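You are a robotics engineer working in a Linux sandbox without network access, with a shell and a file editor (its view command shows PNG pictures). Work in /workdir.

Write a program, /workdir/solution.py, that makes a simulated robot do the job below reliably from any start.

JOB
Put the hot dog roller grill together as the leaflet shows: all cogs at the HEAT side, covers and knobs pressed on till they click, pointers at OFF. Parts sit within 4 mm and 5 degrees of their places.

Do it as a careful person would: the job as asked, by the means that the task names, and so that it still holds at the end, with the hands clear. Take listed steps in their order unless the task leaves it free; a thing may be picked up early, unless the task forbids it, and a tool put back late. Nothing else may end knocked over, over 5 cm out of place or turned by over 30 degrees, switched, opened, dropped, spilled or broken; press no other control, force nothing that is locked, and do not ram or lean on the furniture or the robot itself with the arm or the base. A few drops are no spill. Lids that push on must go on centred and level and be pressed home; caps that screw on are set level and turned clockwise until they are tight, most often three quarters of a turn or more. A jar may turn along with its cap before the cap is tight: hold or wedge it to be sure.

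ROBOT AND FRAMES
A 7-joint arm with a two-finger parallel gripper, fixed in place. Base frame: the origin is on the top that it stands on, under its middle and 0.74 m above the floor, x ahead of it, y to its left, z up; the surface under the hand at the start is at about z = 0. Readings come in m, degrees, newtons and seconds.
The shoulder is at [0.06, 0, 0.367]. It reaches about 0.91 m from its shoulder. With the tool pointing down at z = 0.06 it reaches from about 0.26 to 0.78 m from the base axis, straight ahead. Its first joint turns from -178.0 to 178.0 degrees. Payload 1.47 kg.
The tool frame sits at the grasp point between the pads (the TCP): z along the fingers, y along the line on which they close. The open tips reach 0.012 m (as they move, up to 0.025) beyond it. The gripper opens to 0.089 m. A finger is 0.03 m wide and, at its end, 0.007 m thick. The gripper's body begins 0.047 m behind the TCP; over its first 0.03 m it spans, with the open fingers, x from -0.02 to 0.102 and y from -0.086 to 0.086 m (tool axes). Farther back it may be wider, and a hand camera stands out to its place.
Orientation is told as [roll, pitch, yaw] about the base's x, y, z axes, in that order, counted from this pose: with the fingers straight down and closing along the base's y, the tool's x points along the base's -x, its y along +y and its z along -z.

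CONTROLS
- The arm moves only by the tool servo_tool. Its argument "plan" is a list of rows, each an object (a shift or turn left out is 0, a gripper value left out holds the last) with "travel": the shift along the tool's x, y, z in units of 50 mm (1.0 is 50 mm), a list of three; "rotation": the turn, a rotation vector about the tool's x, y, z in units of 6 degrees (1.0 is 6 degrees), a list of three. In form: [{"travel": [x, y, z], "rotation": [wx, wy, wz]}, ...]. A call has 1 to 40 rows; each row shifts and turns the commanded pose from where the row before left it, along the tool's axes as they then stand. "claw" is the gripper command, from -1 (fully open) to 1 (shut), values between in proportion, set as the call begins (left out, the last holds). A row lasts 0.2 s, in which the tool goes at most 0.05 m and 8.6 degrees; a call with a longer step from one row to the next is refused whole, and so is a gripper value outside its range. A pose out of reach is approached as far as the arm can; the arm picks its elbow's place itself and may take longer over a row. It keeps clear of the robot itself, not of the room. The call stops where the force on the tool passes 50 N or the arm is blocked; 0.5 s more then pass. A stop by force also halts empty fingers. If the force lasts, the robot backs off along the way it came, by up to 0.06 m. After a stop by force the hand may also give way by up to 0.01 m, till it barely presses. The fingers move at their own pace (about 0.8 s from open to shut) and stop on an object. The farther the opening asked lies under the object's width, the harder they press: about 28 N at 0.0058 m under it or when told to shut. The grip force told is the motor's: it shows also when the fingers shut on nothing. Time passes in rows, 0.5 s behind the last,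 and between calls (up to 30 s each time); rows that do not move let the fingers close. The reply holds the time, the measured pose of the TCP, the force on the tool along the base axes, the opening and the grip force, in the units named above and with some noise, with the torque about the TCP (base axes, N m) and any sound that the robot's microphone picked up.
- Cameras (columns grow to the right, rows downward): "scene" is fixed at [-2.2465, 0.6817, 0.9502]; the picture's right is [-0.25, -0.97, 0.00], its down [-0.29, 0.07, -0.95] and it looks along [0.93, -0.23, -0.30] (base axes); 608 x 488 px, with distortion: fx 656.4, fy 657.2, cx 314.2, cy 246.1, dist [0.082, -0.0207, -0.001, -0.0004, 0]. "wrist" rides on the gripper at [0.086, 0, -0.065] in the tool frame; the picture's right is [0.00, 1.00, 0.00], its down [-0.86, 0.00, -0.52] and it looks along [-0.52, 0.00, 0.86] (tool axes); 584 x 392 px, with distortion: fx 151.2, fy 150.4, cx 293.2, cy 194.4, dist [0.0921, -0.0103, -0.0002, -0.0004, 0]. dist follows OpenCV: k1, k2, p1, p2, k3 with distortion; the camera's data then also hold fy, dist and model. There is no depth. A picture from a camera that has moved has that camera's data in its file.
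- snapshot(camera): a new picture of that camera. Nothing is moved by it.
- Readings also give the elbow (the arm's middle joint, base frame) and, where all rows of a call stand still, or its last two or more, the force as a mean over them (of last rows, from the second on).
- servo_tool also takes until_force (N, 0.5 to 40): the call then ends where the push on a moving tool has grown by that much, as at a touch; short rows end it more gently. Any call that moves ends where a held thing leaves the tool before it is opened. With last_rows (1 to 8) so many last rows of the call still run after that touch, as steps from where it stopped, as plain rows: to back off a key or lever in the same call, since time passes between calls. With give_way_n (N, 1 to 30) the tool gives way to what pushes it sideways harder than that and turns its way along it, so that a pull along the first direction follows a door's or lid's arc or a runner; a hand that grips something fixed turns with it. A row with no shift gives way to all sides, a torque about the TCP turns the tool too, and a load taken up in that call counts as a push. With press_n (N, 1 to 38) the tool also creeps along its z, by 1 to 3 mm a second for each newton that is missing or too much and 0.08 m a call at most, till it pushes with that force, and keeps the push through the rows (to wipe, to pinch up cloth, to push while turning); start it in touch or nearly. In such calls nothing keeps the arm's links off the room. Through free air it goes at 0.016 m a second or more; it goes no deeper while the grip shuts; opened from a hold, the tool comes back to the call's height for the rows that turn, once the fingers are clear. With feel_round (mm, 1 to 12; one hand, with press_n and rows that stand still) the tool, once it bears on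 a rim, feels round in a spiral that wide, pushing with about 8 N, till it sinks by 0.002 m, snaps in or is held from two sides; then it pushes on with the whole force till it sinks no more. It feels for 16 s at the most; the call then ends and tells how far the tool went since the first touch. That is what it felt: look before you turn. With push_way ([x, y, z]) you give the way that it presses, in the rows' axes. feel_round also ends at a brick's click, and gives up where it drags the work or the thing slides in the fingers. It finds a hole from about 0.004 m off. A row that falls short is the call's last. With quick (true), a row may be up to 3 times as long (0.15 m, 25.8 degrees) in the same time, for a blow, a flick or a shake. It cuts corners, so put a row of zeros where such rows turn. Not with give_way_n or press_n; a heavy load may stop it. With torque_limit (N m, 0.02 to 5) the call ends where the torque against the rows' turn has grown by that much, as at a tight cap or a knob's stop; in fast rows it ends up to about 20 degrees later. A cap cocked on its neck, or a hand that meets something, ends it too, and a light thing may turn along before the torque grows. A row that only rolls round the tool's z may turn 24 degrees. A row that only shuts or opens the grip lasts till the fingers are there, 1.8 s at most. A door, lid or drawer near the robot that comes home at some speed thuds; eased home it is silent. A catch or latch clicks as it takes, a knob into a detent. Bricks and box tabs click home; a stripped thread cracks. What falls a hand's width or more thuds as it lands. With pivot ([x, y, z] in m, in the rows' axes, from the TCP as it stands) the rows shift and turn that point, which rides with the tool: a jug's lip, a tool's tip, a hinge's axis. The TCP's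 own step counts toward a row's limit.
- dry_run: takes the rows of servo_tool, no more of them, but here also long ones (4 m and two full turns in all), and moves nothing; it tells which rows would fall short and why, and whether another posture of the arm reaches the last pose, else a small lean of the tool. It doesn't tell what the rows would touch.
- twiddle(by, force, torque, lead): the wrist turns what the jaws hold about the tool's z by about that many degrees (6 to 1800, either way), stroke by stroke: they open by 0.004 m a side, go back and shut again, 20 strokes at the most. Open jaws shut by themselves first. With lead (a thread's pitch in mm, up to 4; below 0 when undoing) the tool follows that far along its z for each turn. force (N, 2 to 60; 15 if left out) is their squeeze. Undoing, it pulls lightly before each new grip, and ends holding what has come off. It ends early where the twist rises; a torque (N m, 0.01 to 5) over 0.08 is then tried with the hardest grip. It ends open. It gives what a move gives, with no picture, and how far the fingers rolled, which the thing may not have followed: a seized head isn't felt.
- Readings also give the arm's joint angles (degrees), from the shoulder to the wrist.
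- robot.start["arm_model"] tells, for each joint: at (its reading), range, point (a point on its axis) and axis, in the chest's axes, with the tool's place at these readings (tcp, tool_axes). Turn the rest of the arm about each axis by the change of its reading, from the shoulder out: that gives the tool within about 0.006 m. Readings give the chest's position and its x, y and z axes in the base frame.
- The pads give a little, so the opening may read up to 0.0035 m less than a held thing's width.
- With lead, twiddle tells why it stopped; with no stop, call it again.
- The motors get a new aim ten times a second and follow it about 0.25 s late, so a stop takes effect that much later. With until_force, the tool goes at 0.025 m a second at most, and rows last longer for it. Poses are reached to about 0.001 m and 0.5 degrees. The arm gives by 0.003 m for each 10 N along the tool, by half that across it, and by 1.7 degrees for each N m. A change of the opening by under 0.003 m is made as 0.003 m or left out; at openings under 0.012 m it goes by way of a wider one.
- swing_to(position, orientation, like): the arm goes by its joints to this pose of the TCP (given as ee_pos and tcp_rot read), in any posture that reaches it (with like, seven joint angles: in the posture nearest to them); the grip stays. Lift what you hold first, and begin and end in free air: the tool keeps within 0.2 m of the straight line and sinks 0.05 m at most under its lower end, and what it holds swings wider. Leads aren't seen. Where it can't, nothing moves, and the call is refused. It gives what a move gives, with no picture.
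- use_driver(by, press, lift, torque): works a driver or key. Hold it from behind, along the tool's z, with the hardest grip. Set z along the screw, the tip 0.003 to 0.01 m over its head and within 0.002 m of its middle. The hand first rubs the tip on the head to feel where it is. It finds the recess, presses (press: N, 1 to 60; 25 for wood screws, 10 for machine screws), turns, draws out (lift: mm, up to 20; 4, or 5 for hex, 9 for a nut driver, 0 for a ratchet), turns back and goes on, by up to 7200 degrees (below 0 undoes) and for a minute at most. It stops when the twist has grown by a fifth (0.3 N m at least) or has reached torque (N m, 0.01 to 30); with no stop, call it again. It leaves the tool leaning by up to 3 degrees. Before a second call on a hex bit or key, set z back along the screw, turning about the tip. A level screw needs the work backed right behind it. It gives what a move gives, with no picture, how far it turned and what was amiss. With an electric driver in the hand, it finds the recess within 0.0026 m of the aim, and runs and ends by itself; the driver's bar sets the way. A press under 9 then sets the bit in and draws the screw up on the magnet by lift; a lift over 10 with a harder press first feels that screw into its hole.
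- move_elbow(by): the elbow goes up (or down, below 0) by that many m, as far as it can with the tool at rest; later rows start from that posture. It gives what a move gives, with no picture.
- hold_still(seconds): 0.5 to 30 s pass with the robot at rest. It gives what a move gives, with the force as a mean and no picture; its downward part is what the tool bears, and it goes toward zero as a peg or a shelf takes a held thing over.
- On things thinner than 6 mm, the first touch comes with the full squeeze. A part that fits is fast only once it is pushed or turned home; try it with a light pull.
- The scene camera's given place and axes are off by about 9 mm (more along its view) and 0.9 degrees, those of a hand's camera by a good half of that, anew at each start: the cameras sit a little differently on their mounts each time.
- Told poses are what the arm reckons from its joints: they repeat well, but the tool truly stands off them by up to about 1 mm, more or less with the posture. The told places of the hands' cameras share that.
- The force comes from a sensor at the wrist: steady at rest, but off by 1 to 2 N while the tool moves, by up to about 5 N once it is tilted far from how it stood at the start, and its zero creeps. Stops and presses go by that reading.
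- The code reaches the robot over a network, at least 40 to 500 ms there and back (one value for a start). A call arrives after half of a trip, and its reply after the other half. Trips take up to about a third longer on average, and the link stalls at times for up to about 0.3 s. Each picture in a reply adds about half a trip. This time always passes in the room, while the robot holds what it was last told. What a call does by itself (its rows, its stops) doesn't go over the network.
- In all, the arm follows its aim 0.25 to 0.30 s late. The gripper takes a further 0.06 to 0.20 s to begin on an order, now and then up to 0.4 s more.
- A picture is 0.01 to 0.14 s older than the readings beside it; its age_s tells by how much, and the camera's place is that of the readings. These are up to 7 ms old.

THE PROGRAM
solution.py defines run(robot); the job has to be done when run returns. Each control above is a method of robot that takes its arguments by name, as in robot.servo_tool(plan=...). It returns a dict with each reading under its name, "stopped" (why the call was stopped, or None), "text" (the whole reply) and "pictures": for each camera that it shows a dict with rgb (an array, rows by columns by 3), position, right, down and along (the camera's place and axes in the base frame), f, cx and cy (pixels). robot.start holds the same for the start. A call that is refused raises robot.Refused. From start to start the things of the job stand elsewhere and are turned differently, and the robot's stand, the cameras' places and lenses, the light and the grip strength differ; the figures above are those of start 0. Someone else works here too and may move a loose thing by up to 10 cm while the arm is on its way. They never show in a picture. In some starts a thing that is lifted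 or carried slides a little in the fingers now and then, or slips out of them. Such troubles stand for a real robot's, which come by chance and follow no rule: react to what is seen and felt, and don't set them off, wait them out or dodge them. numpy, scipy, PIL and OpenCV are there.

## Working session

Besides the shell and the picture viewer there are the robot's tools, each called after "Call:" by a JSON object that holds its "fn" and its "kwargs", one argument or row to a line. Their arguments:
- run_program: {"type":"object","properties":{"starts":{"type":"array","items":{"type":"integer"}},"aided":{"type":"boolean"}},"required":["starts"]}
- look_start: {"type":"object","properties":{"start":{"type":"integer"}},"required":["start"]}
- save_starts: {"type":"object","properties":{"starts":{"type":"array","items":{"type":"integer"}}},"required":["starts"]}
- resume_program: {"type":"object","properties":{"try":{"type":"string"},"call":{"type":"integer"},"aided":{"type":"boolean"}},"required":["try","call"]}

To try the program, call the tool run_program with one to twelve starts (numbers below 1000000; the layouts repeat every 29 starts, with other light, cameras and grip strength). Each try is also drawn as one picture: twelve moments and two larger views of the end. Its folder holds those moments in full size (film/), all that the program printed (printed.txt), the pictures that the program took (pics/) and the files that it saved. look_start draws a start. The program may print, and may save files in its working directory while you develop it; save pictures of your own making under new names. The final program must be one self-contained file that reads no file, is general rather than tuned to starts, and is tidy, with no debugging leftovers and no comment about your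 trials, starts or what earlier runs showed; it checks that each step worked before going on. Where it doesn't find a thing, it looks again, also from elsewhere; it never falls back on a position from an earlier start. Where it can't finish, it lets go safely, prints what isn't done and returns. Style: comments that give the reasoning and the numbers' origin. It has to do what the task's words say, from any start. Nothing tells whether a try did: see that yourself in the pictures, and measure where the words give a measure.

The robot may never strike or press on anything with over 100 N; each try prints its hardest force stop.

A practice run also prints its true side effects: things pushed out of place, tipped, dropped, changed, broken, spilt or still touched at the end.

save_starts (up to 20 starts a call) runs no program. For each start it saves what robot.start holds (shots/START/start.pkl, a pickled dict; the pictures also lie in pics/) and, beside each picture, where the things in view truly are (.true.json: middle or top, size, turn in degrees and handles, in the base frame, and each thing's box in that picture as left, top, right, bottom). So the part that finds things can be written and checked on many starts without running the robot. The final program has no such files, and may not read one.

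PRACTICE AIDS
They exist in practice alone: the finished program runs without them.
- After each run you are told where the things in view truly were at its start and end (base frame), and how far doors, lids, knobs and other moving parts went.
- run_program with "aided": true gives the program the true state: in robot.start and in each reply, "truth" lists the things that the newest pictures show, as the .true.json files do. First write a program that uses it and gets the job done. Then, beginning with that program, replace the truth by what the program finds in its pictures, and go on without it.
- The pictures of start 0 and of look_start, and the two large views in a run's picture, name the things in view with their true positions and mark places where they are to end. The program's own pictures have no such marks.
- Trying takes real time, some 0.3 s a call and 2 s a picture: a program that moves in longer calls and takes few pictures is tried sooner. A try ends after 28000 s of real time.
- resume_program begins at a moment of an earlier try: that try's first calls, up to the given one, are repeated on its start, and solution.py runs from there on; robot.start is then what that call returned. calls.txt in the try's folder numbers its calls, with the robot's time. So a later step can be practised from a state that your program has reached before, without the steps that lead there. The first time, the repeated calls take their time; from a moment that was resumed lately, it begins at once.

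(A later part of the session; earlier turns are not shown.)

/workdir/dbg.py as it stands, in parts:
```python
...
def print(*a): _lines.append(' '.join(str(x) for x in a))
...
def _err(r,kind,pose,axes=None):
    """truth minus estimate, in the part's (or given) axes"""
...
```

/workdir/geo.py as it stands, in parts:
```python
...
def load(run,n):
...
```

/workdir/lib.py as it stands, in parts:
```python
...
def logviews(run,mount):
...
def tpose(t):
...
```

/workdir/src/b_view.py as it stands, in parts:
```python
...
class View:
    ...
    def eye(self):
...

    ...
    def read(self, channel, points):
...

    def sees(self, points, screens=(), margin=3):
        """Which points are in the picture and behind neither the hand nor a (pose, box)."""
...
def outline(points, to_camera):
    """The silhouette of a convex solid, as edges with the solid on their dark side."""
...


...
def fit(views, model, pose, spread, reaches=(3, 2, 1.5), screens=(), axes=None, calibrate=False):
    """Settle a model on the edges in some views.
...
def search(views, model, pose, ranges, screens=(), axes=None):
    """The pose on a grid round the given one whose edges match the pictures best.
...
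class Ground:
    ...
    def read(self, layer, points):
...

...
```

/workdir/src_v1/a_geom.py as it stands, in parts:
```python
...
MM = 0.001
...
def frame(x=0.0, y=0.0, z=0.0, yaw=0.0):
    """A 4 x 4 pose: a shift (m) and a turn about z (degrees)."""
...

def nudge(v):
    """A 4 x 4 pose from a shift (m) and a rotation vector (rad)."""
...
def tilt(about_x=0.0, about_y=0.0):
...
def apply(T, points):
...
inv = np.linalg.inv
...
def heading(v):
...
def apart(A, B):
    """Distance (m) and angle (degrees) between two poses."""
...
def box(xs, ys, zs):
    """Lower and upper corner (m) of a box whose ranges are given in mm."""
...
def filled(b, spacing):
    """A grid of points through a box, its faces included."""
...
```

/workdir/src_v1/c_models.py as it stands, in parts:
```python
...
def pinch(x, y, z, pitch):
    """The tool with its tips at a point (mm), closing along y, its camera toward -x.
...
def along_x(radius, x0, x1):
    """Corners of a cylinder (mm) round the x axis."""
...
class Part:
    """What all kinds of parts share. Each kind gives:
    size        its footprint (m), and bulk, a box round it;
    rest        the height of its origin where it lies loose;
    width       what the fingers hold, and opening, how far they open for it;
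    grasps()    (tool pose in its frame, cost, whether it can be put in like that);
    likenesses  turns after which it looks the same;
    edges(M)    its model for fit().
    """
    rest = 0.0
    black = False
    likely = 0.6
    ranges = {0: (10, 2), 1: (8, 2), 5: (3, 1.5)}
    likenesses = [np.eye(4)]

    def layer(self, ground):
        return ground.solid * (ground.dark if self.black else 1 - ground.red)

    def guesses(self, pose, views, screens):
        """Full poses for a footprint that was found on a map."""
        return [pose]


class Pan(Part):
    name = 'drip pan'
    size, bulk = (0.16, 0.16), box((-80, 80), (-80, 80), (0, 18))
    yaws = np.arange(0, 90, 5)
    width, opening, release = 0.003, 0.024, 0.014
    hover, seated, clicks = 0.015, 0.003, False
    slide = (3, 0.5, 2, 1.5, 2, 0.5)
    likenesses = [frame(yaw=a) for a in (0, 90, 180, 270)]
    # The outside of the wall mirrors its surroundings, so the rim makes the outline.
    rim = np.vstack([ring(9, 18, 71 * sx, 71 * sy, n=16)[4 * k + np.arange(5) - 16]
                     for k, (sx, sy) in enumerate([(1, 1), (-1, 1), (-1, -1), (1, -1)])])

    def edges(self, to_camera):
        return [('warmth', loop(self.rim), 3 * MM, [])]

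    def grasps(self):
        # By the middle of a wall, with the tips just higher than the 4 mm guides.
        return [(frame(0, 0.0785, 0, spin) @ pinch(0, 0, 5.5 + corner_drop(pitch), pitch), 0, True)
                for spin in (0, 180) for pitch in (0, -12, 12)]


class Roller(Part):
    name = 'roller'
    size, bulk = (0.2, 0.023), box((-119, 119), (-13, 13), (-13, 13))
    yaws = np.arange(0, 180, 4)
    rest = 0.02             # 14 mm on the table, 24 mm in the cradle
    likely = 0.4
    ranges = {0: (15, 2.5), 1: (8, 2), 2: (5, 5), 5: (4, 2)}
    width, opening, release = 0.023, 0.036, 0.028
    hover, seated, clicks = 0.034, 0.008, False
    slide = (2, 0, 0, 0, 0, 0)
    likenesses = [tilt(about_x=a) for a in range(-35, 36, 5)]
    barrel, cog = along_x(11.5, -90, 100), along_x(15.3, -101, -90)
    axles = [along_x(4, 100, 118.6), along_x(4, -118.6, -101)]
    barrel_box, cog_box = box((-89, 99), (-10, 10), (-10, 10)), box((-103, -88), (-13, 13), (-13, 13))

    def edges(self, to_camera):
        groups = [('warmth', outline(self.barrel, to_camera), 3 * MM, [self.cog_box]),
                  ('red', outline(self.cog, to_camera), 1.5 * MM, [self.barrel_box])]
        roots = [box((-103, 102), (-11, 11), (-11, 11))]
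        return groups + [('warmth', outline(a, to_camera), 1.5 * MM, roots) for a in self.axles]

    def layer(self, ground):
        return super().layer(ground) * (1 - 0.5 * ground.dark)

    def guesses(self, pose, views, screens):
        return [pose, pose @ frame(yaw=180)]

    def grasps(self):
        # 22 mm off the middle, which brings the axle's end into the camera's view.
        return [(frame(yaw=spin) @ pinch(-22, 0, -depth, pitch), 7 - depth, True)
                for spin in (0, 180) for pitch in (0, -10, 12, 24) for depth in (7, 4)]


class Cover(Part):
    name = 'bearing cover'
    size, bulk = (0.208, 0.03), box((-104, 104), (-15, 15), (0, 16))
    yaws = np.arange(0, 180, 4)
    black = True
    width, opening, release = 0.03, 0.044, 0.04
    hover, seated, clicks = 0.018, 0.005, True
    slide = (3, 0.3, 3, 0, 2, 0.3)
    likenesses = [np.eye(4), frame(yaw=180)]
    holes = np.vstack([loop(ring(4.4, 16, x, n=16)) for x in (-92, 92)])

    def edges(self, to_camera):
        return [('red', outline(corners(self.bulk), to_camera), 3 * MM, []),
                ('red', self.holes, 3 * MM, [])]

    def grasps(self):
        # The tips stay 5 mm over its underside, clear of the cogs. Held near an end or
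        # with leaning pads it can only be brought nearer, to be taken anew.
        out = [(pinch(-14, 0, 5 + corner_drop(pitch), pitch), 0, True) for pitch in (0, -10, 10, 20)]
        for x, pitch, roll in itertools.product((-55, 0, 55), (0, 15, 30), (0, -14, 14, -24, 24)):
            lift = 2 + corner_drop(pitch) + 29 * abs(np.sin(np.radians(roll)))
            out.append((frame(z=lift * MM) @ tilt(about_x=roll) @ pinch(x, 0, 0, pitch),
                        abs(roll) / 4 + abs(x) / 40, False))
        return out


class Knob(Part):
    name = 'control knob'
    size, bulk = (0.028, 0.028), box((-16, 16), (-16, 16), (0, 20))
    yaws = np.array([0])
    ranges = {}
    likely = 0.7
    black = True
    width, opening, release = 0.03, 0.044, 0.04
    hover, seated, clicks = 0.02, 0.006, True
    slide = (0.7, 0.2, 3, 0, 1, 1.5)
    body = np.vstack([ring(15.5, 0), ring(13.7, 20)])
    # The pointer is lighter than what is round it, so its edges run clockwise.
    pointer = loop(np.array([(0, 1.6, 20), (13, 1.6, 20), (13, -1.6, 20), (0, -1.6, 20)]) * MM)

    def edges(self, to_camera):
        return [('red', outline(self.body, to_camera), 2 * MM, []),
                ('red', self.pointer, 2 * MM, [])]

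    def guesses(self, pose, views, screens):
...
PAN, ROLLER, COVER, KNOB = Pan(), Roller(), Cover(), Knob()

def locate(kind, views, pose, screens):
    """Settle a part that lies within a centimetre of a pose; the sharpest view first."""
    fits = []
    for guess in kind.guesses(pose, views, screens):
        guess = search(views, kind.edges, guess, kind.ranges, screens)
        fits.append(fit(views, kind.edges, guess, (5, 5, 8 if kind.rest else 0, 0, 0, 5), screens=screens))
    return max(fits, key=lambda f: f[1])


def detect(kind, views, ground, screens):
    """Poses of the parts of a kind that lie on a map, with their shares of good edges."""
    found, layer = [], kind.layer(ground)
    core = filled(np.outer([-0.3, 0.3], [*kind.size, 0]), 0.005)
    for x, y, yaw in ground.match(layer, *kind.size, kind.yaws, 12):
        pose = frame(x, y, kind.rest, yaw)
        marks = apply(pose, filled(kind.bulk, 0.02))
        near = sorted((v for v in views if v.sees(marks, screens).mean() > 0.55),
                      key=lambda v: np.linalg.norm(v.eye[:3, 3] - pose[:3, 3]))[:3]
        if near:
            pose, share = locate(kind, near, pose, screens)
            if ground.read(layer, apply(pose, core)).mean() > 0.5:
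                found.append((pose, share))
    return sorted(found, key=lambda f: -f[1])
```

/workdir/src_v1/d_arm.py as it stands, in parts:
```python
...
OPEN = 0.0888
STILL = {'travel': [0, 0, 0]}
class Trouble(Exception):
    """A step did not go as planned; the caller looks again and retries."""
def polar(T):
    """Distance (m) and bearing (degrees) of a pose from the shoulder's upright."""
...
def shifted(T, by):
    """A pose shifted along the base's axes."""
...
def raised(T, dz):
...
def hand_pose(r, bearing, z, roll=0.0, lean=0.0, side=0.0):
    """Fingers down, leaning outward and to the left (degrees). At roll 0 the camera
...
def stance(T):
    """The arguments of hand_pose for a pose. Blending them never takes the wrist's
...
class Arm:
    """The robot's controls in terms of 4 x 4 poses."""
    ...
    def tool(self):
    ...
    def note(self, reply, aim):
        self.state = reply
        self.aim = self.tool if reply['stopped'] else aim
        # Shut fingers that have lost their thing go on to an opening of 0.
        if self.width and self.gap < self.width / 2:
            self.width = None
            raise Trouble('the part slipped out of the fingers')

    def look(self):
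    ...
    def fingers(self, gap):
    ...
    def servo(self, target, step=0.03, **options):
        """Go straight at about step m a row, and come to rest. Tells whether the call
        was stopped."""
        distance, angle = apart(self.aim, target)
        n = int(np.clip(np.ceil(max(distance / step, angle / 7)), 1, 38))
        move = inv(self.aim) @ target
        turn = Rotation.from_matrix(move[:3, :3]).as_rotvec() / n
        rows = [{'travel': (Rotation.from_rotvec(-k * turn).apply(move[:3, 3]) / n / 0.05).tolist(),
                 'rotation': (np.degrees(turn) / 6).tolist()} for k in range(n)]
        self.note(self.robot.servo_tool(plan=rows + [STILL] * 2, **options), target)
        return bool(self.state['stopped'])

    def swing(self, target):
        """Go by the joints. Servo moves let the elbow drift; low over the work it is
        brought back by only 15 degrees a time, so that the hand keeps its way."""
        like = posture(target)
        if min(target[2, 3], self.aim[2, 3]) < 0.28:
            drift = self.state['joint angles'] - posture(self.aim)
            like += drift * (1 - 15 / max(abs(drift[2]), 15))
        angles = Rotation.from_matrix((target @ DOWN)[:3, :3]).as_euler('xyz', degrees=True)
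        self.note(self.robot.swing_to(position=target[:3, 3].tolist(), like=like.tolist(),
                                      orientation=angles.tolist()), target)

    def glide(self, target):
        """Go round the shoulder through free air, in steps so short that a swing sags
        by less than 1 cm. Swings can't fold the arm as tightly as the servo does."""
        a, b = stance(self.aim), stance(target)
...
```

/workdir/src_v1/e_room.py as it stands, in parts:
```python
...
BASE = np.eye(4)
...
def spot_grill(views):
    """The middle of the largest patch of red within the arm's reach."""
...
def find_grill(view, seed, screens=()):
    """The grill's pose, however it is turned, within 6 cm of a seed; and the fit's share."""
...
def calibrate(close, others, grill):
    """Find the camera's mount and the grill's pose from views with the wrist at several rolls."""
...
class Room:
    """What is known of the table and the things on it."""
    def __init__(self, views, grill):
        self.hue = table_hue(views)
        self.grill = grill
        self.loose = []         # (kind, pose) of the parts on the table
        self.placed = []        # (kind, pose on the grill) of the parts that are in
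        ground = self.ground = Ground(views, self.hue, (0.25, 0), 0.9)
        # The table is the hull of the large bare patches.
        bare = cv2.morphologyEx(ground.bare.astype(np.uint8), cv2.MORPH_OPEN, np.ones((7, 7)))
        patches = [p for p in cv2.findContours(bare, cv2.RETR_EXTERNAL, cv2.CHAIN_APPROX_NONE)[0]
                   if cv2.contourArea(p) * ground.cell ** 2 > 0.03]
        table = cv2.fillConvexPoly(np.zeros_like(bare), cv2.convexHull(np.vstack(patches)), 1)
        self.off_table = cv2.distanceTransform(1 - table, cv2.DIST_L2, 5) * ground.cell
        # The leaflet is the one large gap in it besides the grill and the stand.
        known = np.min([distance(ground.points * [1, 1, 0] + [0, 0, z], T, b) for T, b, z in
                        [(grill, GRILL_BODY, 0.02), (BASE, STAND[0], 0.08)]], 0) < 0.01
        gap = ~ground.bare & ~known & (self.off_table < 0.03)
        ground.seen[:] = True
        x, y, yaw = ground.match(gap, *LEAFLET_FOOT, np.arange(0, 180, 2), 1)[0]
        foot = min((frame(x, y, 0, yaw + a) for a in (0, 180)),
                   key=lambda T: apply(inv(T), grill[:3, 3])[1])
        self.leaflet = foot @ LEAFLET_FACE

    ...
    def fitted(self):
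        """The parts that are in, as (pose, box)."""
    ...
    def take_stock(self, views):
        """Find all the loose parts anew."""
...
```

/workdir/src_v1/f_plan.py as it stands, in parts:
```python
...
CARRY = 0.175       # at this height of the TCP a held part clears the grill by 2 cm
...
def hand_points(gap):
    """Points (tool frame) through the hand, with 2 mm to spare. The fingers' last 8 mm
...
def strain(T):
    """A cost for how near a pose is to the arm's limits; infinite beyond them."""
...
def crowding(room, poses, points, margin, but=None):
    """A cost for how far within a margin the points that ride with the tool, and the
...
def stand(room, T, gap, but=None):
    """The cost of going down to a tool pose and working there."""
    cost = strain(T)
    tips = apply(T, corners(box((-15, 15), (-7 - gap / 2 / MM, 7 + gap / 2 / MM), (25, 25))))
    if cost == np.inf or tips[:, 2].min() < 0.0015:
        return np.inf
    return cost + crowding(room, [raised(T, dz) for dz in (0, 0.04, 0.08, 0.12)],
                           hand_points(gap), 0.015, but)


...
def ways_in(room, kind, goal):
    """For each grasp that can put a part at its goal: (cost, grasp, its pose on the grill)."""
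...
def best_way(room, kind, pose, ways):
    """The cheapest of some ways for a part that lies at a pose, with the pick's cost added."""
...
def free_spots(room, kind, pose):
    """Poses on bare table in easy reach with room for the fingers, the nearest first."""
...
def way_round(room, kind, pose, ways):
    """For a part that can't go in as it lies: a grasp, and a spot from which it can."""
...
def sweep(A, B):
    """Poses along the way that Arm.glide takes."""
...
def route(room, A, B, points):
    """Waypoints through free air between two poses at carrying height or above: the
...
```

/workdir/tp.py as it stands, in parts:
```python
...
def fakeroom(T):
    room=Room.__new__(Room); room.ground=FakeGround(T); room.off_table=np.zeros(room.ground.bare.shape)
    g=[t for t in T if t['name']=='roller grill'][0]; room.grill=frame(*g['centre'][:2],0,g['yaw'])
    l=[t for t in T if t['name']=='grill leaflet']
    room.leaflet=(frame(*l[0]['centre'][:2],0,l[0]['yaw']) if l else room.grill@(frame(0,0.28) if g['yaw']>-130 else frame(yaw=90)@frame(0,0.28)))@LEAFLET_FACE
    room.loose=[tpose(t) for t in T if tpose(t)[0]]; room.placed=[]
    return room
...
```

```bash
cd /workdir && python3 - <<'E'
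p='src/c_models.py'; s=open(p).read()
s=s.replace('''    def guesses(self, pose, views, screens):
        """Full poses for a footprint that was found on a map."""
        return [pose]
''','''    def guesses(self, pose, views, screens):
        """Full poses for a footprint that was found on a map."""
        return [pose]

    def plausible(self, pose, views, screens):
        return True

    def in_hand(self, view, pose):
        """Its pose in the fingers, in which it can slide and sag but not move across."""
        pose = search([view], self.edges, pose, self.slips, axes=view.tool)
        return fit([view], self.edges, pose, self.slide, axes=view.tool)
''')
s=s.replace('''    slide = (3, 0.5, 2, 1.5, 2, 0.5)
''','''    slips, slide = {0: (6, 1.5), 3: (6, 1), 4: (3, 1.5)}, (2, 0.5, 2, 1.5, 1.5, 0.5)
''')
s=s.replace('''    slide = (3, 0.3, 3, 0, 2, 0.3)
''','''    slips, slide = {0: (8, 1), 2: (4, 2), 4: (2, 1)}, (2, 0.3, 2, 0, 1.5, 0.3)
''')
s=s.replace('''    slide = (0.7, 0.2, 3, 0, 1, 1.5)
''','')
a=s.index("    slide = (2, 0, 0, 0, 0, 0)"); b=s.index("class Cover")
s=s[:a]+'''    likenesses = [tilt(about_x=a) for a in range(-35, 36, 5)]
    # The barrel's radius is 11.5 mm and the axles' 4, but their flanks mirror the table.
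    barrel, cog = along_x(10, -90, 99), along_x(15.3, -101, -90)
    axles = [along_x(3.2, 100, 117), along_x(3.2, -117, -101)]
    barrel_box, cog_box = box((-89, 99), (-9, 9), (-9, 9)), box((-103, -88), (-13, 13), (-13, 13))

    def edges(self, to_camera):
        groups = [('tint', outline(self.barrel, to_camera), 3 * MM, [self.cog_box]),
                  ('red', outline(self.cog, to_camera), 1.5 * MM, [self.barrel_box])]
        roots = [box((-103, 102), (-11, 11), (-11, 11))]
        return groups + [('tint', outline(a, to_camera), 1.5 * MM, roots) for a in self.axles]

    def layer(self, ground):
        return super().layer(ground) * (1 - 0.5 * ground.dark)

    def guesses(self, pose, views, screens):
        return [pose, pose @ frame(yaw=180)]

    @staticmethod
    def crest(view, pose, xs):
        """Points across the side of the barrel that faces a camera, at places (mm) along it."""
        facing = np.radians(heading(apply(inv(pose), view.eye[:3, 3])[1:]) + np.arange(-45, 46, 5))
        return apply(pose, [[(x * MM, 0.0115 * np.cos(a), 0.0115 * np.sin(a)) for a in facing]
                            for x in xs])

    def plausible(self, pose, views, screens):
        """The cog has about 0.4 of the barrel's brightness beside it, the plain end all of it."""
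        verdicts = []
        for xs, black in (((-96, -83), True), ((94, 83), False)):
            crests = [(view, self.crest(view, pose, xs)) for view in views]
            light = [v.read('red', P).mean(1) for v, P in crests if v.sees(P, screens).all()]
            if light:
                verdicts.append((np.divide(*np.sum(light, 0)) < 0.67) == black)
        return bool(verdicts) and all(verdicts)

    def in_hand(self, view, pose):
        """Find where the barrel's shine ends under the camera: at the cog, or at the chamfer
        1 mm before the plain end. Unlike the outline, that doesn't depend on what is behind."""
        outward = np.sign(apply(inv(pose), view.eye[:3, 3])[0])
        s = np.arange(-9, 9, 0.1)
        light = view.read('red', self.crest(view, pose, (99 if outward > 0 else -90) + outward * s))
        fall = -gaussian_filter1d(light.mean(1), 4, order=1, mode='nearest')
        k = np.argmax((fall > 0.5 * fall.max()) & (fall >= np.roll(fall, -1)))
        return pose @ frame(outward * s[k] * MM), min(fall[k] / 2, 1)

    def grasps(self):
        # Off the middle, which brings the barrel's end under the camera.
        return [(frame(yaw=spin) @ pinch(-off, 0, -depth, pitch), 7 - depth + (off - 10) / 8, True)
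                for spin in (0, 180) for pitch in (0, -10, 12, 24) for depth in (7, 4) for off in (10, 25)]


'''+s[b:]
s=s.replace('''    def layer(self, ground):
        """Dark patches''','''    def in_hand(self, view, pose):
        pose = search([view], self.edges, pose, {2: (5, 1), 5: (8, 2)})
        return fit([view], self.edges, pose, (0.7, 0.7, 2, 1, 1, 3))

    def layer(self, ground):
        """Dark patches''')
a=s.index("def locate("); b=s.index("def detect(")
s=s[:a]+'''def locate(kind, views, pose, screens, height=0):
    """Settle a part that lies within a centimetre of a pose. Its height is taken as known
    within so many mm: views from one side can't tell it."""
    best = pose, 0.0
    ranges = {**kind.ranges, 2: (height, 5)}
    for guess in kind.guesses(pose, views, screens):
        guess = search(views, kind.edges, guess, ranges, screens)
        guess, share = fit(views, kind.edges, guess, (5, 5, height, 0, 0, 5), screens=screens)
        if share > best[1] and kind.plausible(guess, views, screens):
            best = guess, share
    return best


'''+s[b:]
s=s.replace("ranges = {0: (15, 2.5), 1: (8, 2), 2: (5, 5), 5: (4, 2)}","ranges = {0: (15, 2.5), 1: (8, 2), 5: (4, 2)}")
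s=s.replace('''            pose, share = locate(kind, near, pose, screens)
''','''            pose, share = locate(kind, near, pose, screens, 5 if kind.rest else 0)
            pose[2, 3] = min(kind.heights, key=lambda z: abs(z - pose[2, 3]))
''')
s=s.replace("    rest = 0.0\n","    rest, heights = 0.0, (0.0,)\n")
s=s.replace("    rest = 0.02             # 14 mm on the table, 24 mm in the cradle","    rest, heights = 0.019, (0.0135, 0.024)      # on the table, in the cradle")
open(p,'w').write(s)

p='src/d_arm.py'; s=open(p).read()
s=s.replace('''        self.state = reply
        self.aim = self.tool if reply['stopped'] else aim
''','''        self.state, self.aim = reply, aim
''')
a=s.index("        distance, angle = apart(self.aim, target)\n        n ="); b=s.index("    def swing")
s=s[:a]+'''        start, move = self.aim, inv(self.aim) @ target
        distance, angle = apart(start, target)
        n = int(np.clip(np.ceil(max(distance / step, angle / 7)), 1, 38))
        shift, turn = move[:3, 3], Rotation.from_matrix(move[:3, :3]).as_rotvec()
        rows = [{'travel': (Rotation.from_rotvec(-k / n * turn).apply(shift) / n / 0.05).tolist(),
                 'rotation': (np.degrees(turn) / n / 6).tolist()} for k in range(n)]
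        self.note(self.robot.servo_tool(plan=rows + [STILL] * 2, **options), target)
        stopped = self.state['stopped']
        if 'give_way_n' in options or (stopped and distance < 0.001):
            self.aim = self.tool
        elif stopped:
            # The commanded pose stays on the line, as far along as the tool got.
            part = apply(inv(start), self.tool[:3, 3]) @ shift / distance ** 2
            self.aim = start @ nudge(part * np.r_[shift, turn])
        return bool(stopped)

'''+s[b:]
s=s.replace('''                                      orientation=angles.tolist()), target)
''','''                                      orientation=angles.tolist()), target)
        if self.state['stopped']:
            self.aim = self.tool
            raise Trouble('the arm met something on its way')
''')
open(p,'w').write(s)

p='src/e_room.py'; s=open(p).read()
s=s.replace('''        self.placed = []        # (kind, pose on the grill) of the parts that are in
''','''        self.placed = []        # (kind, pose on the grill) of the parts that are in
        self.failures = []      # tool poses that did not work
''')
open(p,'w').write(s)
p='src/f_plan.py'; s=open(p).read()
s=s.replace('''    return cost + crowding(room, [raised(T, dz)''','''    cost += sum(6 for F in room.failures if np.all(np.less(apart(F, T), (0.015, 8))))
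    return cost + crowding(room, [raised(T, dz)''')
s=s.replace("kind.rest, yaw)\n             for r in","kind.heights[0], yaw)\n             for r in")
open(p,'w').write(s)
E
sed -i 's/room.placed=\[\]$/room.placed=[]; room.failures=[]/' tp.py
cat > src/g_job.py <<'E'


# ---------------------------------------------------------------- the job

# The leaflet's steps in their order, with each part's pose on the grill.
STEPS = ([(PAN, frame(0, 0.03, 0.05))]
         + [(ROLLER, frame(0.0003, y * MM, 0.086)) for y in (102, 66, 30, -6, -42)]
         + [(COVER, frame(x, 0.03, 0.1, 90)) for x in (-0.12, 0.12)]
         + [(KNOB, frame(x, -0.108, 0.0504, 90)) for x in (-0.085, 0.085)])


def aloft(T):
    return raised(T, max(CARRY - T[2, 3], 0))


class Job:
    def __init__(self, robot):
        self.arm = Arm(robot)
        self.room = None
        self.held = None        # (kind, its pose in the tool's frame)
        self.surveys = 0

    # ------------------------------------------------------------ looking

    def begin(self):
        """Find the grill, calibrate the camera on it, and map the table."""
        arm = self.arm
        arm.servo(raised(arm.tool, 0.4 - arm.tool[2, 3]))
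        arm.swing(hand_pose(0.36, polar(arm.tool)[1], 0.4, 0, 10))
        arm.servo(arm.aim)
        views = [arm.look()]
        bearing = polar(spot_grill(views))[1]
        for turn in (45, -45, 0):
            arm.glide(hand_pose(0.42, bearing + turn, 0.36, 0, 20))
            views.append(arm.look())
        grill, share = find_grill(views[-1], spot_grill(views))
        print('first', share)  # DEV
        r, bearing = polar(grill)
        close = []
        for roll in (-100, 0, 100):
            arm.glide(hand_pose(max(r, 0.28), bearing, 0.24, roll))
            close.append(arm.look())
        grill, share = calibrate(close, views, grill)
        print('grill', grill[:2, 3].round(4), round(heading(grill[:, 0]), 1), round(share, 2), (arm.mount[:3, 3] / MM).round(1), Rotation.from_matrix(arm.mount[:3, :3]).as_rotvec(degrees=True).round(2))  # DEV
        _pk.dump((grill, arm.mount), open('cal.pkl', 'wb'))  # DEV
        self.room = Room(views + close, grill)
        self.room.take_stock(views + close)

    def survey(self):
        """Look over the whole table again, from other places each time."""
        self.surveys += 1
        bearing = polar(self.room.grill)[1] + (0, 14, -14)[self.surveys % 3]
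        r, z, lean = ((0.42, 0.34, 20), (0.38, 0.3, 8))[self.surveys % 2]
        views = []
        for turn in (60, 25, -25, -55):
            self.travel(hand_pose(r, bearing + turn, z, 0, lean))
            views.append(self.arm.look())
        self.room.take_stock(views)

    def screens(self):
        """What hides the grill's edges."""
        held = [(self.arm.tool @ self.held[1], self.held[0].bulk)] if self.held else []
        return self.room.fitted() + held

    def check_grill(self, view):
        """The grill stands loose, so make sure that it is where it was."""
        room = self.room
        pose, share = fit([view], grill_edges, room.grill, (3, 3, 0, 0, 0, 1), (4, 3, 2), self.screens())
        print('  check grill', ((inv(room.grill) @ pose)[:3, 3] / MM).round(1), round(heading((inv(room.grill) @ pose)[:, 0]), 2), round(share, 2))  # DEV

    # ------------------------------------------------------------ moving

    def points(self):
        """Points through the hand and what it holds, in the tool's frame."""
        points = hand_points(round(self.arm.gap, 3))
        if self.held:
            points = np.vstack([points, apply(self.held[1], filled(self.held[0].bulk, 0.02))])
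        return points

    def rise(self):
        """Go up to carrying height; draw out first what lies under the stand's plate."""
        start = self.arm.aim
        if start[2, 3] > CARRY - 0.005:
            return
        ways = [(0, start)]
        for yaw, length in itertools.product((0, 90, 180, 270), (0.03, 0.06)):
            way = frame(yaw=heading(start[:, 0]) + yaw)[:3, 0]
            ways.append((3 + 30 * length, shifted(start, way * length)))
        costs = [cost + strain(aloft(T)) + crowding(self.room, sweep(start, T)[1:] + sweep(T, aloft(T)), self.points(), 0.008)
                 for cost, T in ways]
        out = ways[np.argmin(costs)][1]
        if out is not start:
            print('  draw out', np.round(costs, 1))  # DEV
            self.arm.servo(out, 0.01)
        self.arm.servo(aloft(out))

    def travel(self, target):
        self.rise()
        for pose in route(self.room, self.arm.aim, aloft(target), self.points()):
            self.arm.glide(pose)
        if target[2, 3] < CARRY:
            self.arm.servo(target)
        distance, angle = apart(self.arm.tool, target)
        if distance > 0.004 or angle > 2:
            self.room.failures.append(target)
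            self.arm.aim = self.arm.tool
            raise Trouble('the arm fell short')

    # ------------------------------------------------------------ picking

    def choose(self, kind, pose, ways):
        """A grasp for a part, and where it goes: onto the grill, or else to a free spot."""
        cost, grasp, end = best_way(self.room, kind, pose, ways)
        if cost < np.inf:
            return grasp, end, True
        return (*way_round(self.room, kind, pose, ways), False)

    def refind(self, kind, pose, views):
        """Settle a loose part on close views; whoever else works here may have moved it."""
        found, share = locate(kind, views, pose, self.room.screens())
        print('  refind', ((inv(pose) @ found)[:3, 3] / MM).round(1), round(heading((inv(pose) @ found)[:, 0]), 1), round(share, 2), self.err(kind, found))  # DEV
        if share < kind.likely:
            raise Trouble(f'the {kind.name} is not where it was seen')
        pose[:] = found

    def fetch(self, kind, ways):
        arm, room = self.arm, self.room
        poses = [pose for other, pose in room.loose if other is kind]
        if not poses:
            raise Trouble(f'no {kind.name} is to be seen')
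        pose = min(poses, key=lambda T: best_way(room, kind, T, ways)[0])
        grasp, end, final = self.choose(kind, pose, ways)
        self.travel(raised(pose @ grasp, 0.1))
        views = [arm.look()]
        self.refind(kind, pose, views)
        grasp, end, final = self.choose(kind, pose, ways)
        print('  plan', final, stance(pose @ grasp).round(2), stance((room.grill if final else BASE) @ end @ grasp).round(2))  # DEV
        arm.fingers(kind.opening)
        if np.any(np.greater(apart(arm.aim, raised(pose @ grasp, 0.1)), (0.03, 20))):
            self.travel(raised(pose @ grasp, 0.1))
        arm.servo(raised(pose @ grasp, 0.035))
        views.insert(0, arm.look())
        self.refind(kind, pose, views)
        target = pose @ grasp
        room.failures.append(target)
        arm.servo(raised(target, 0.03))
        arm.servo(target, 0.005, until_force=5)
        if apart(arm.tool, target)[0] > 0.003:
            raise Trouble(f'the fingers met something over the {kind.name}')
        arm.fingers(0)
        if abs(arm.gap - kind.width) > 0.0025:
            arm.fingers(kind.opening)
            raise Trouble(f'the fingers missed the {kind.name}')
        room.failures.pop()
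        room.loose = [item for item in room.loose if item[1] is not pose]
        arm.width = kind.width
        # The fingers have centred the part between them.
        self.held = kind, inv(grasp) @ frame(z=target[2, 3] - arm.tool[2, 3])
        arm.servo(raised(arm.aim, 0.02), 0.005)
        self.measure_grip(arm.look())
        return end, final

    def measure_grip(self, view):
        """See how the part sits in the fingers, in which it may slide."""
        kind, grip = self.held
        pose, share = kind.in_hand(view, view.tool @ grip)
        new = inv(view.tool) @ pose
        print('  grip', ((new[:3, 3] - grip[:3, 3]) / MM).round(1), Rotation.from_matrix(new[:3, :3] @ grip[:3, :3].T).as_rotvec(degrees=True).round(1), round(share, 2), self.err(kind, pose, view.tool))  # DEV
        self.held = kind, new

    # ------------------------------------------------------------ putting in

    def let_go(self):
        self.arm.fingers(self.held[0].release)
        self.held = None
        self.arm.servo(raised(self.arm.aim, 0.045), 0.01)

    def park(self, spot):
        """Set the held part down on the table."""
        kind, grip = self.held
        self.travel(raised(spot @ inv(grip), 0.035))
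        self.arm.servo(raised(spot @ inv(grip), -0.012), 0.002, until_force=4)
        self.let_go()
        self.room.loose.append((kind, spot))

    def put_in(self, end):
        arm, room = self.arm, self.room
        kind = self.held[0]

        def place(grill):
            return grill @ end @ inv(self.held[1])

        self.travel(aloft(place(room.grill)))
        view = arm.look()
        self.measure_grip(view)
        self.check_grill(view)
        for _ in range(3):
            arm.servo(raised(place(room.grill), kind.hover + 0.003))
            view = arm.look()
            self.measure_grip(view)
            grill, share = fit([view], grill_edges, room.grill, (1, 1, 0.5, 0, 0, 0.2), screens=self.screens())
            print('  local grill', ((inv(room.grill) @ grill)[:3, 3] / MM).round(1), round(heading((inv(room.grill) @ grill)[:, 0]), 2), round(share, 2))  # DEV
            target = place(grill)
            arm.servo(raised(target, kind.hover))
            arm.servo(raised(target, -0.005), 0.002, until_force=6, give_way_n=2)
            print('  touch at', ((inv(grill) @ arm.tool - inv(grill) @ target)[:3, 3] / MM).round(1), round(apart(arm.tool, target)[1], 1), arm.state['force'], arm.state['moment'])  # DEV
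            if arm.tool[2, 3] - target[2, 3] < kind.seated:
                break
        else:
            room.failures.append(target)
            raise Trouble(f'the {kind.name} does not go in')
        clicked = kind.clicks and self.press()
        self.let_go()
        return clicked

    def press(self):
        self.arm.servo(raised(self.arm.aim, -0.016), 0.001, until_force=30)
        return 'snap' in self.arm.state.get('heard', '')

    def recover(self):
        """Get the hand free and up, and see where things are now."""
        arm = self.arm
        if self.held and arm.width:
            kind, grip = self.held
            self.park(next(spot for spot in free_spots(self.room, kind, arm.tool)
                           if stand(self.room, spot @ inv(grip), kind.release) < 8))
        if self.held:  # DEV
            arm.look(); print('  DROPPED', [t for t in arm.robot.truth or [] if t['name'] == self.held[0].name])  # DEV
        self.held = None
        self.rise()
        arm.fingers(OPEN)
        self.survey()

    def install(self, kind, goal):
        ways = ways_in(self.room, kind, goal)
        troubled = False
        for _ in range(6):
            try:
                if troubled:
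                    self.recover()
                    troubled = False
                end, final = self.fetch(kind, ways)
                if not final:
                    self.park(end)
                    continue
                clicked = self.put_in(end)
                view = self.arm.look()
                pose, share = fit([view], kind.edges, self.room.grill @ goal, (3, 3, 2, 0, 0, 3))
                d = inv(self.room.grill @ goal) @ pose
                print('  RESULT', kind.name, clicked, (d[:3, 3] / MM).round(1), round(heading(d[:, 0]), 1), round(share, 2), self.err(kind, self.room.grill @ goal))  # DEV
                self.room.placed.append((kind, goal))
                return True
            except Trouble as trouble:
                print(f'TROUBLE {kind.name}: {trouble}')
                troubled = True
        return False

    def err(self, kind, pose, axes=None):  # DEV
        return _err(self.arm.robot, kind, pose, axes)  # DEV


def run(robot):
    job = Job(robot)
    job.begin()
    for kind, goal in STEPS:
        print('==', kind.name, goal[:2, 3])  # DEV
        if not job.install(kind, goal):
            print(f'Not done: the {kind.name} and all that comes after it.')
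            break
    job.travel(hand_pose(max(polar(job.room.grill)[0], 0.3), polar(job.room.grill)[1], 0.26))
    job.arm.look()
E
sh build.sh && python3 t9.py 015_start30 015_start35 015_start41 015_start53 | grep -i -E "  roller|^0"; python3 - <<'E'
from lib import *
G,m=pickle.load(open('runs/016_start30/cal.pkl','rb')); V=logviews('016_start30',m)
for i in (64,71,73,77,96,103,105,113):
    v=V[i]; t=min((t for t in v.truth if t['name']=='roller'),key=lambda t:np.linalg.norm((np.array(t['centre'])-v.tool[:3,3])))
    k,p=tpose(t); q,s=k.in_hand(v,p@frame(0.003)); print(i,((inv(v.tool)@q)[:3,3]*1000).round(1),((inv(p)@q)[0,3]*1000).round(1),round(s,2))
E
```

```text
015_start30 0.88 [ 0.12669608 -0.09500532] [ 5.7 -1.6  0.7] [-0.3   0.32 -0.35]
   roller [0.6 0.5 0. ] 0.5
   roller [-0.6  1.6  0. ] -0.1
   roller [-0.1 -1.7  0. ] -0.4
   roller [ 0.3 -1.   0. ] -0.0
   roller [ 0.7 -0.3  0. ] 0.5
015_start35 0.94 [ 0.05603948 -0.51311475] [-2.9 -3.3 -8.4] [ 0.05  0.31 -0.41]
   roller [0.8 0.  0. ] -0.3
   roller [-0.1  0.9  0. ] 0.8
   roller [-0.1  0.1  0. ] 0.5
   roller [ 2.2 -2.7  0. ] 0.0
   roller [ 0.1 -0.   0. ] 0.0
015_start41 0.93 [-0.0097778  -0.04120265] [-0.7 -2.4  9.5] [-0.64  0.14 -0.08]
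   roller [2.4 1.2 0. ] 0.3
   roller [2.7 0.5 0. ] 0.6
   roller [ 0.  -0.5  0. ] 0.2
   roller [ 2.2 -0.3  0. ] 0.2
   roller [-0.3 -1.4  0. ] -0.1
015_start53 0.94 [ 0.04399858 -0.00262285] [1.2 3.5 4.1] [ 0.25 -0.15  0.01]
   roller [-1.6  4.5  0. ] -1.3
   roller [ 0.5 -3.2  0. ] -1.1
   roller [-0.1  3.4  0. ] -0.8
64 [-20.6  -0.3  17.3] 0.4 1
71 [-21.1  -0.5  17. ] -0.1 1
73 [-21.   -0.1  17.2] 0.7 1
77 [-20.8   0.2  17.2] 0.6 1
96 [-18.8  -0.3  12.5] -0.0 1
103 [-19.8  -0.2  13.5] -0.5 1
105 [-19.8  -0.3  13.3] 0.2 1
113 [-20.7  -0.3  14.2] -1.3 1
```

Call:
{"fn": "run_program", "kwargs": {
  "starts": [30,35],
  "aided": true
}}

```text
start 30: the program ran to its end; ended at 757 s after 498 calls; force stops 0; side effects: none; picture: runs/017_start30/film.png
truly, at the start (base frame, m): roller grill middle [0.27, -0.219, 0.055], turned -86.0 degrees; roller middle [0.292, 0.185, 0.024], turned -14.0 degrees; roller middle [0.281, 0.138, 0.024], turned 166.0 degrees; roller middle [0.27, 0.093, 0.024], turned -14.0 degrees; roller middle [0.259, 0.048, 0.024], turned -14.0 degrees; roller middle [0.248, 0.001, 0.024], turned 166.0 degrees; bearing cover middle [0.361, -0.506, 0.008], turned -3.0 degrees; bearing cover middle [0.433, -0.532, 0.008], turned -6.0 degrees; control knob middle [0.387, -0.692, 0.01], turned -138.0 degrees; grill leaflet middle [0.537, -0.183, 0.133], turned -91.0 degrees; drying cradle middle [0.27, 0.093, 0.012], turned -104.0 degrees
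truly, at the end (base frame, m): roller grill middle [0.27, -0.22, 0.055], turned -86.0 degrees; drip pan middle [0.301, -0.212, 0.062], turned -176.0 degrees; roller middle [0.372, -0.213, 0.086], turned -86.0 degrees; roller middle [0.265, -0.219, 0.086], turned -86.0 degrees; roller middle [0.3, -0.218, 0.086], turned -86.0 degrees; roller middle [0.336, -0.215, 0.086], turned -86.0 degrees; roller middle [0.228, -0.222, 0.086], turned -86.0 degrees; bearing cover middle [0.292, -0.098, 0.108], turned 93.0 degrees; control knob middle [0.26, -0.488, 0.01], turned -81.0 degrees; bearing cover middle [0.308, -0.337, 0.108], turned 94.0 degrees; control knob middle [0.157, -0.141, 0.06], turned -86.0 degrees; grill leaflet middle [0.537, -0.183, 0.133], turned -91.0 degrees; drying cradle middle [0.27, 0.093, 0.012], turned -103.0 degrees

start 35: the program ran to its end; ended at 996 s after 527 calls; force stops 0; side effects: none; picture: runs/017_start35/film.png
truly, at the start (base frame, m): roller grill middle [0.286, 0.023, 0.055], turned -84.0 degrees; drip pan middle [0.139, -0.254, 0.009], turned -102.0 degrees; roller middle [0.294, 0.409, 0.024], turned 2.0 degrees; roller middle [0.296, 0.361, 0.024], turned -178.0 degrees; roller middle [0.298, 0.315, 0.024], turned 2.0 degrees; roller middle [0.3, 0.268, 0.024], turned 2.0 degrees; roller middle [0.302, 0.22, 0.024], turned -178.0 degrees; bearing cover middle [0.322, -0.25, 0.008], turned -26.0 degrees; bearing cover middle [0.453, -0.322, 0.008], turned 23.0 degrees; control knob middle [0.357, -0.466, 0.01], turned 8.0 degrees; grill leaflet middle [0.58, 0.074, 0.133], turned -86.0 degrees; drying cradle middle [0.298, 0.314, 0.012], turned -88.0 degrees
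truly, at the end (base frame, m): roller grill middle [0.286, 0.023, 0.055], turned -84.0 degrees; drip pan middle [0.315, 0.026, 0.059], turned -84.0 degrees; roller middle [0.388, 0.035, 0.086], turned -84.0 degrees; roller middle [0.351, 0.031, 0.086], turned -84.0 degrees; roller middle [0.316, 0.027, 0.086], turned -84.0 degrees; roller middle [0.28, 0.024, 0.086], turned -84.0 degrees; roller middle [0.244, 0.018, 0.086], turned -84.0 degrees; bearing cover middle [0.329, -0.093, 0.108], turned 96.0 degrees; control knob middle [0.187, -0.402, 0.015], turned -83.0 degrees; bearing cover middle [0.302, 0.146, 0.108], turned 97.0 degrees; control knob middle [0.169, 0.095, 0.06], turned -77.0 degrees; grill leaflet middle [0.584, 0.075, 0.133], turned -87.0 degrees; drying cradle middle [0.298, 0.309, 0.012], turned -88.0 degrees
```

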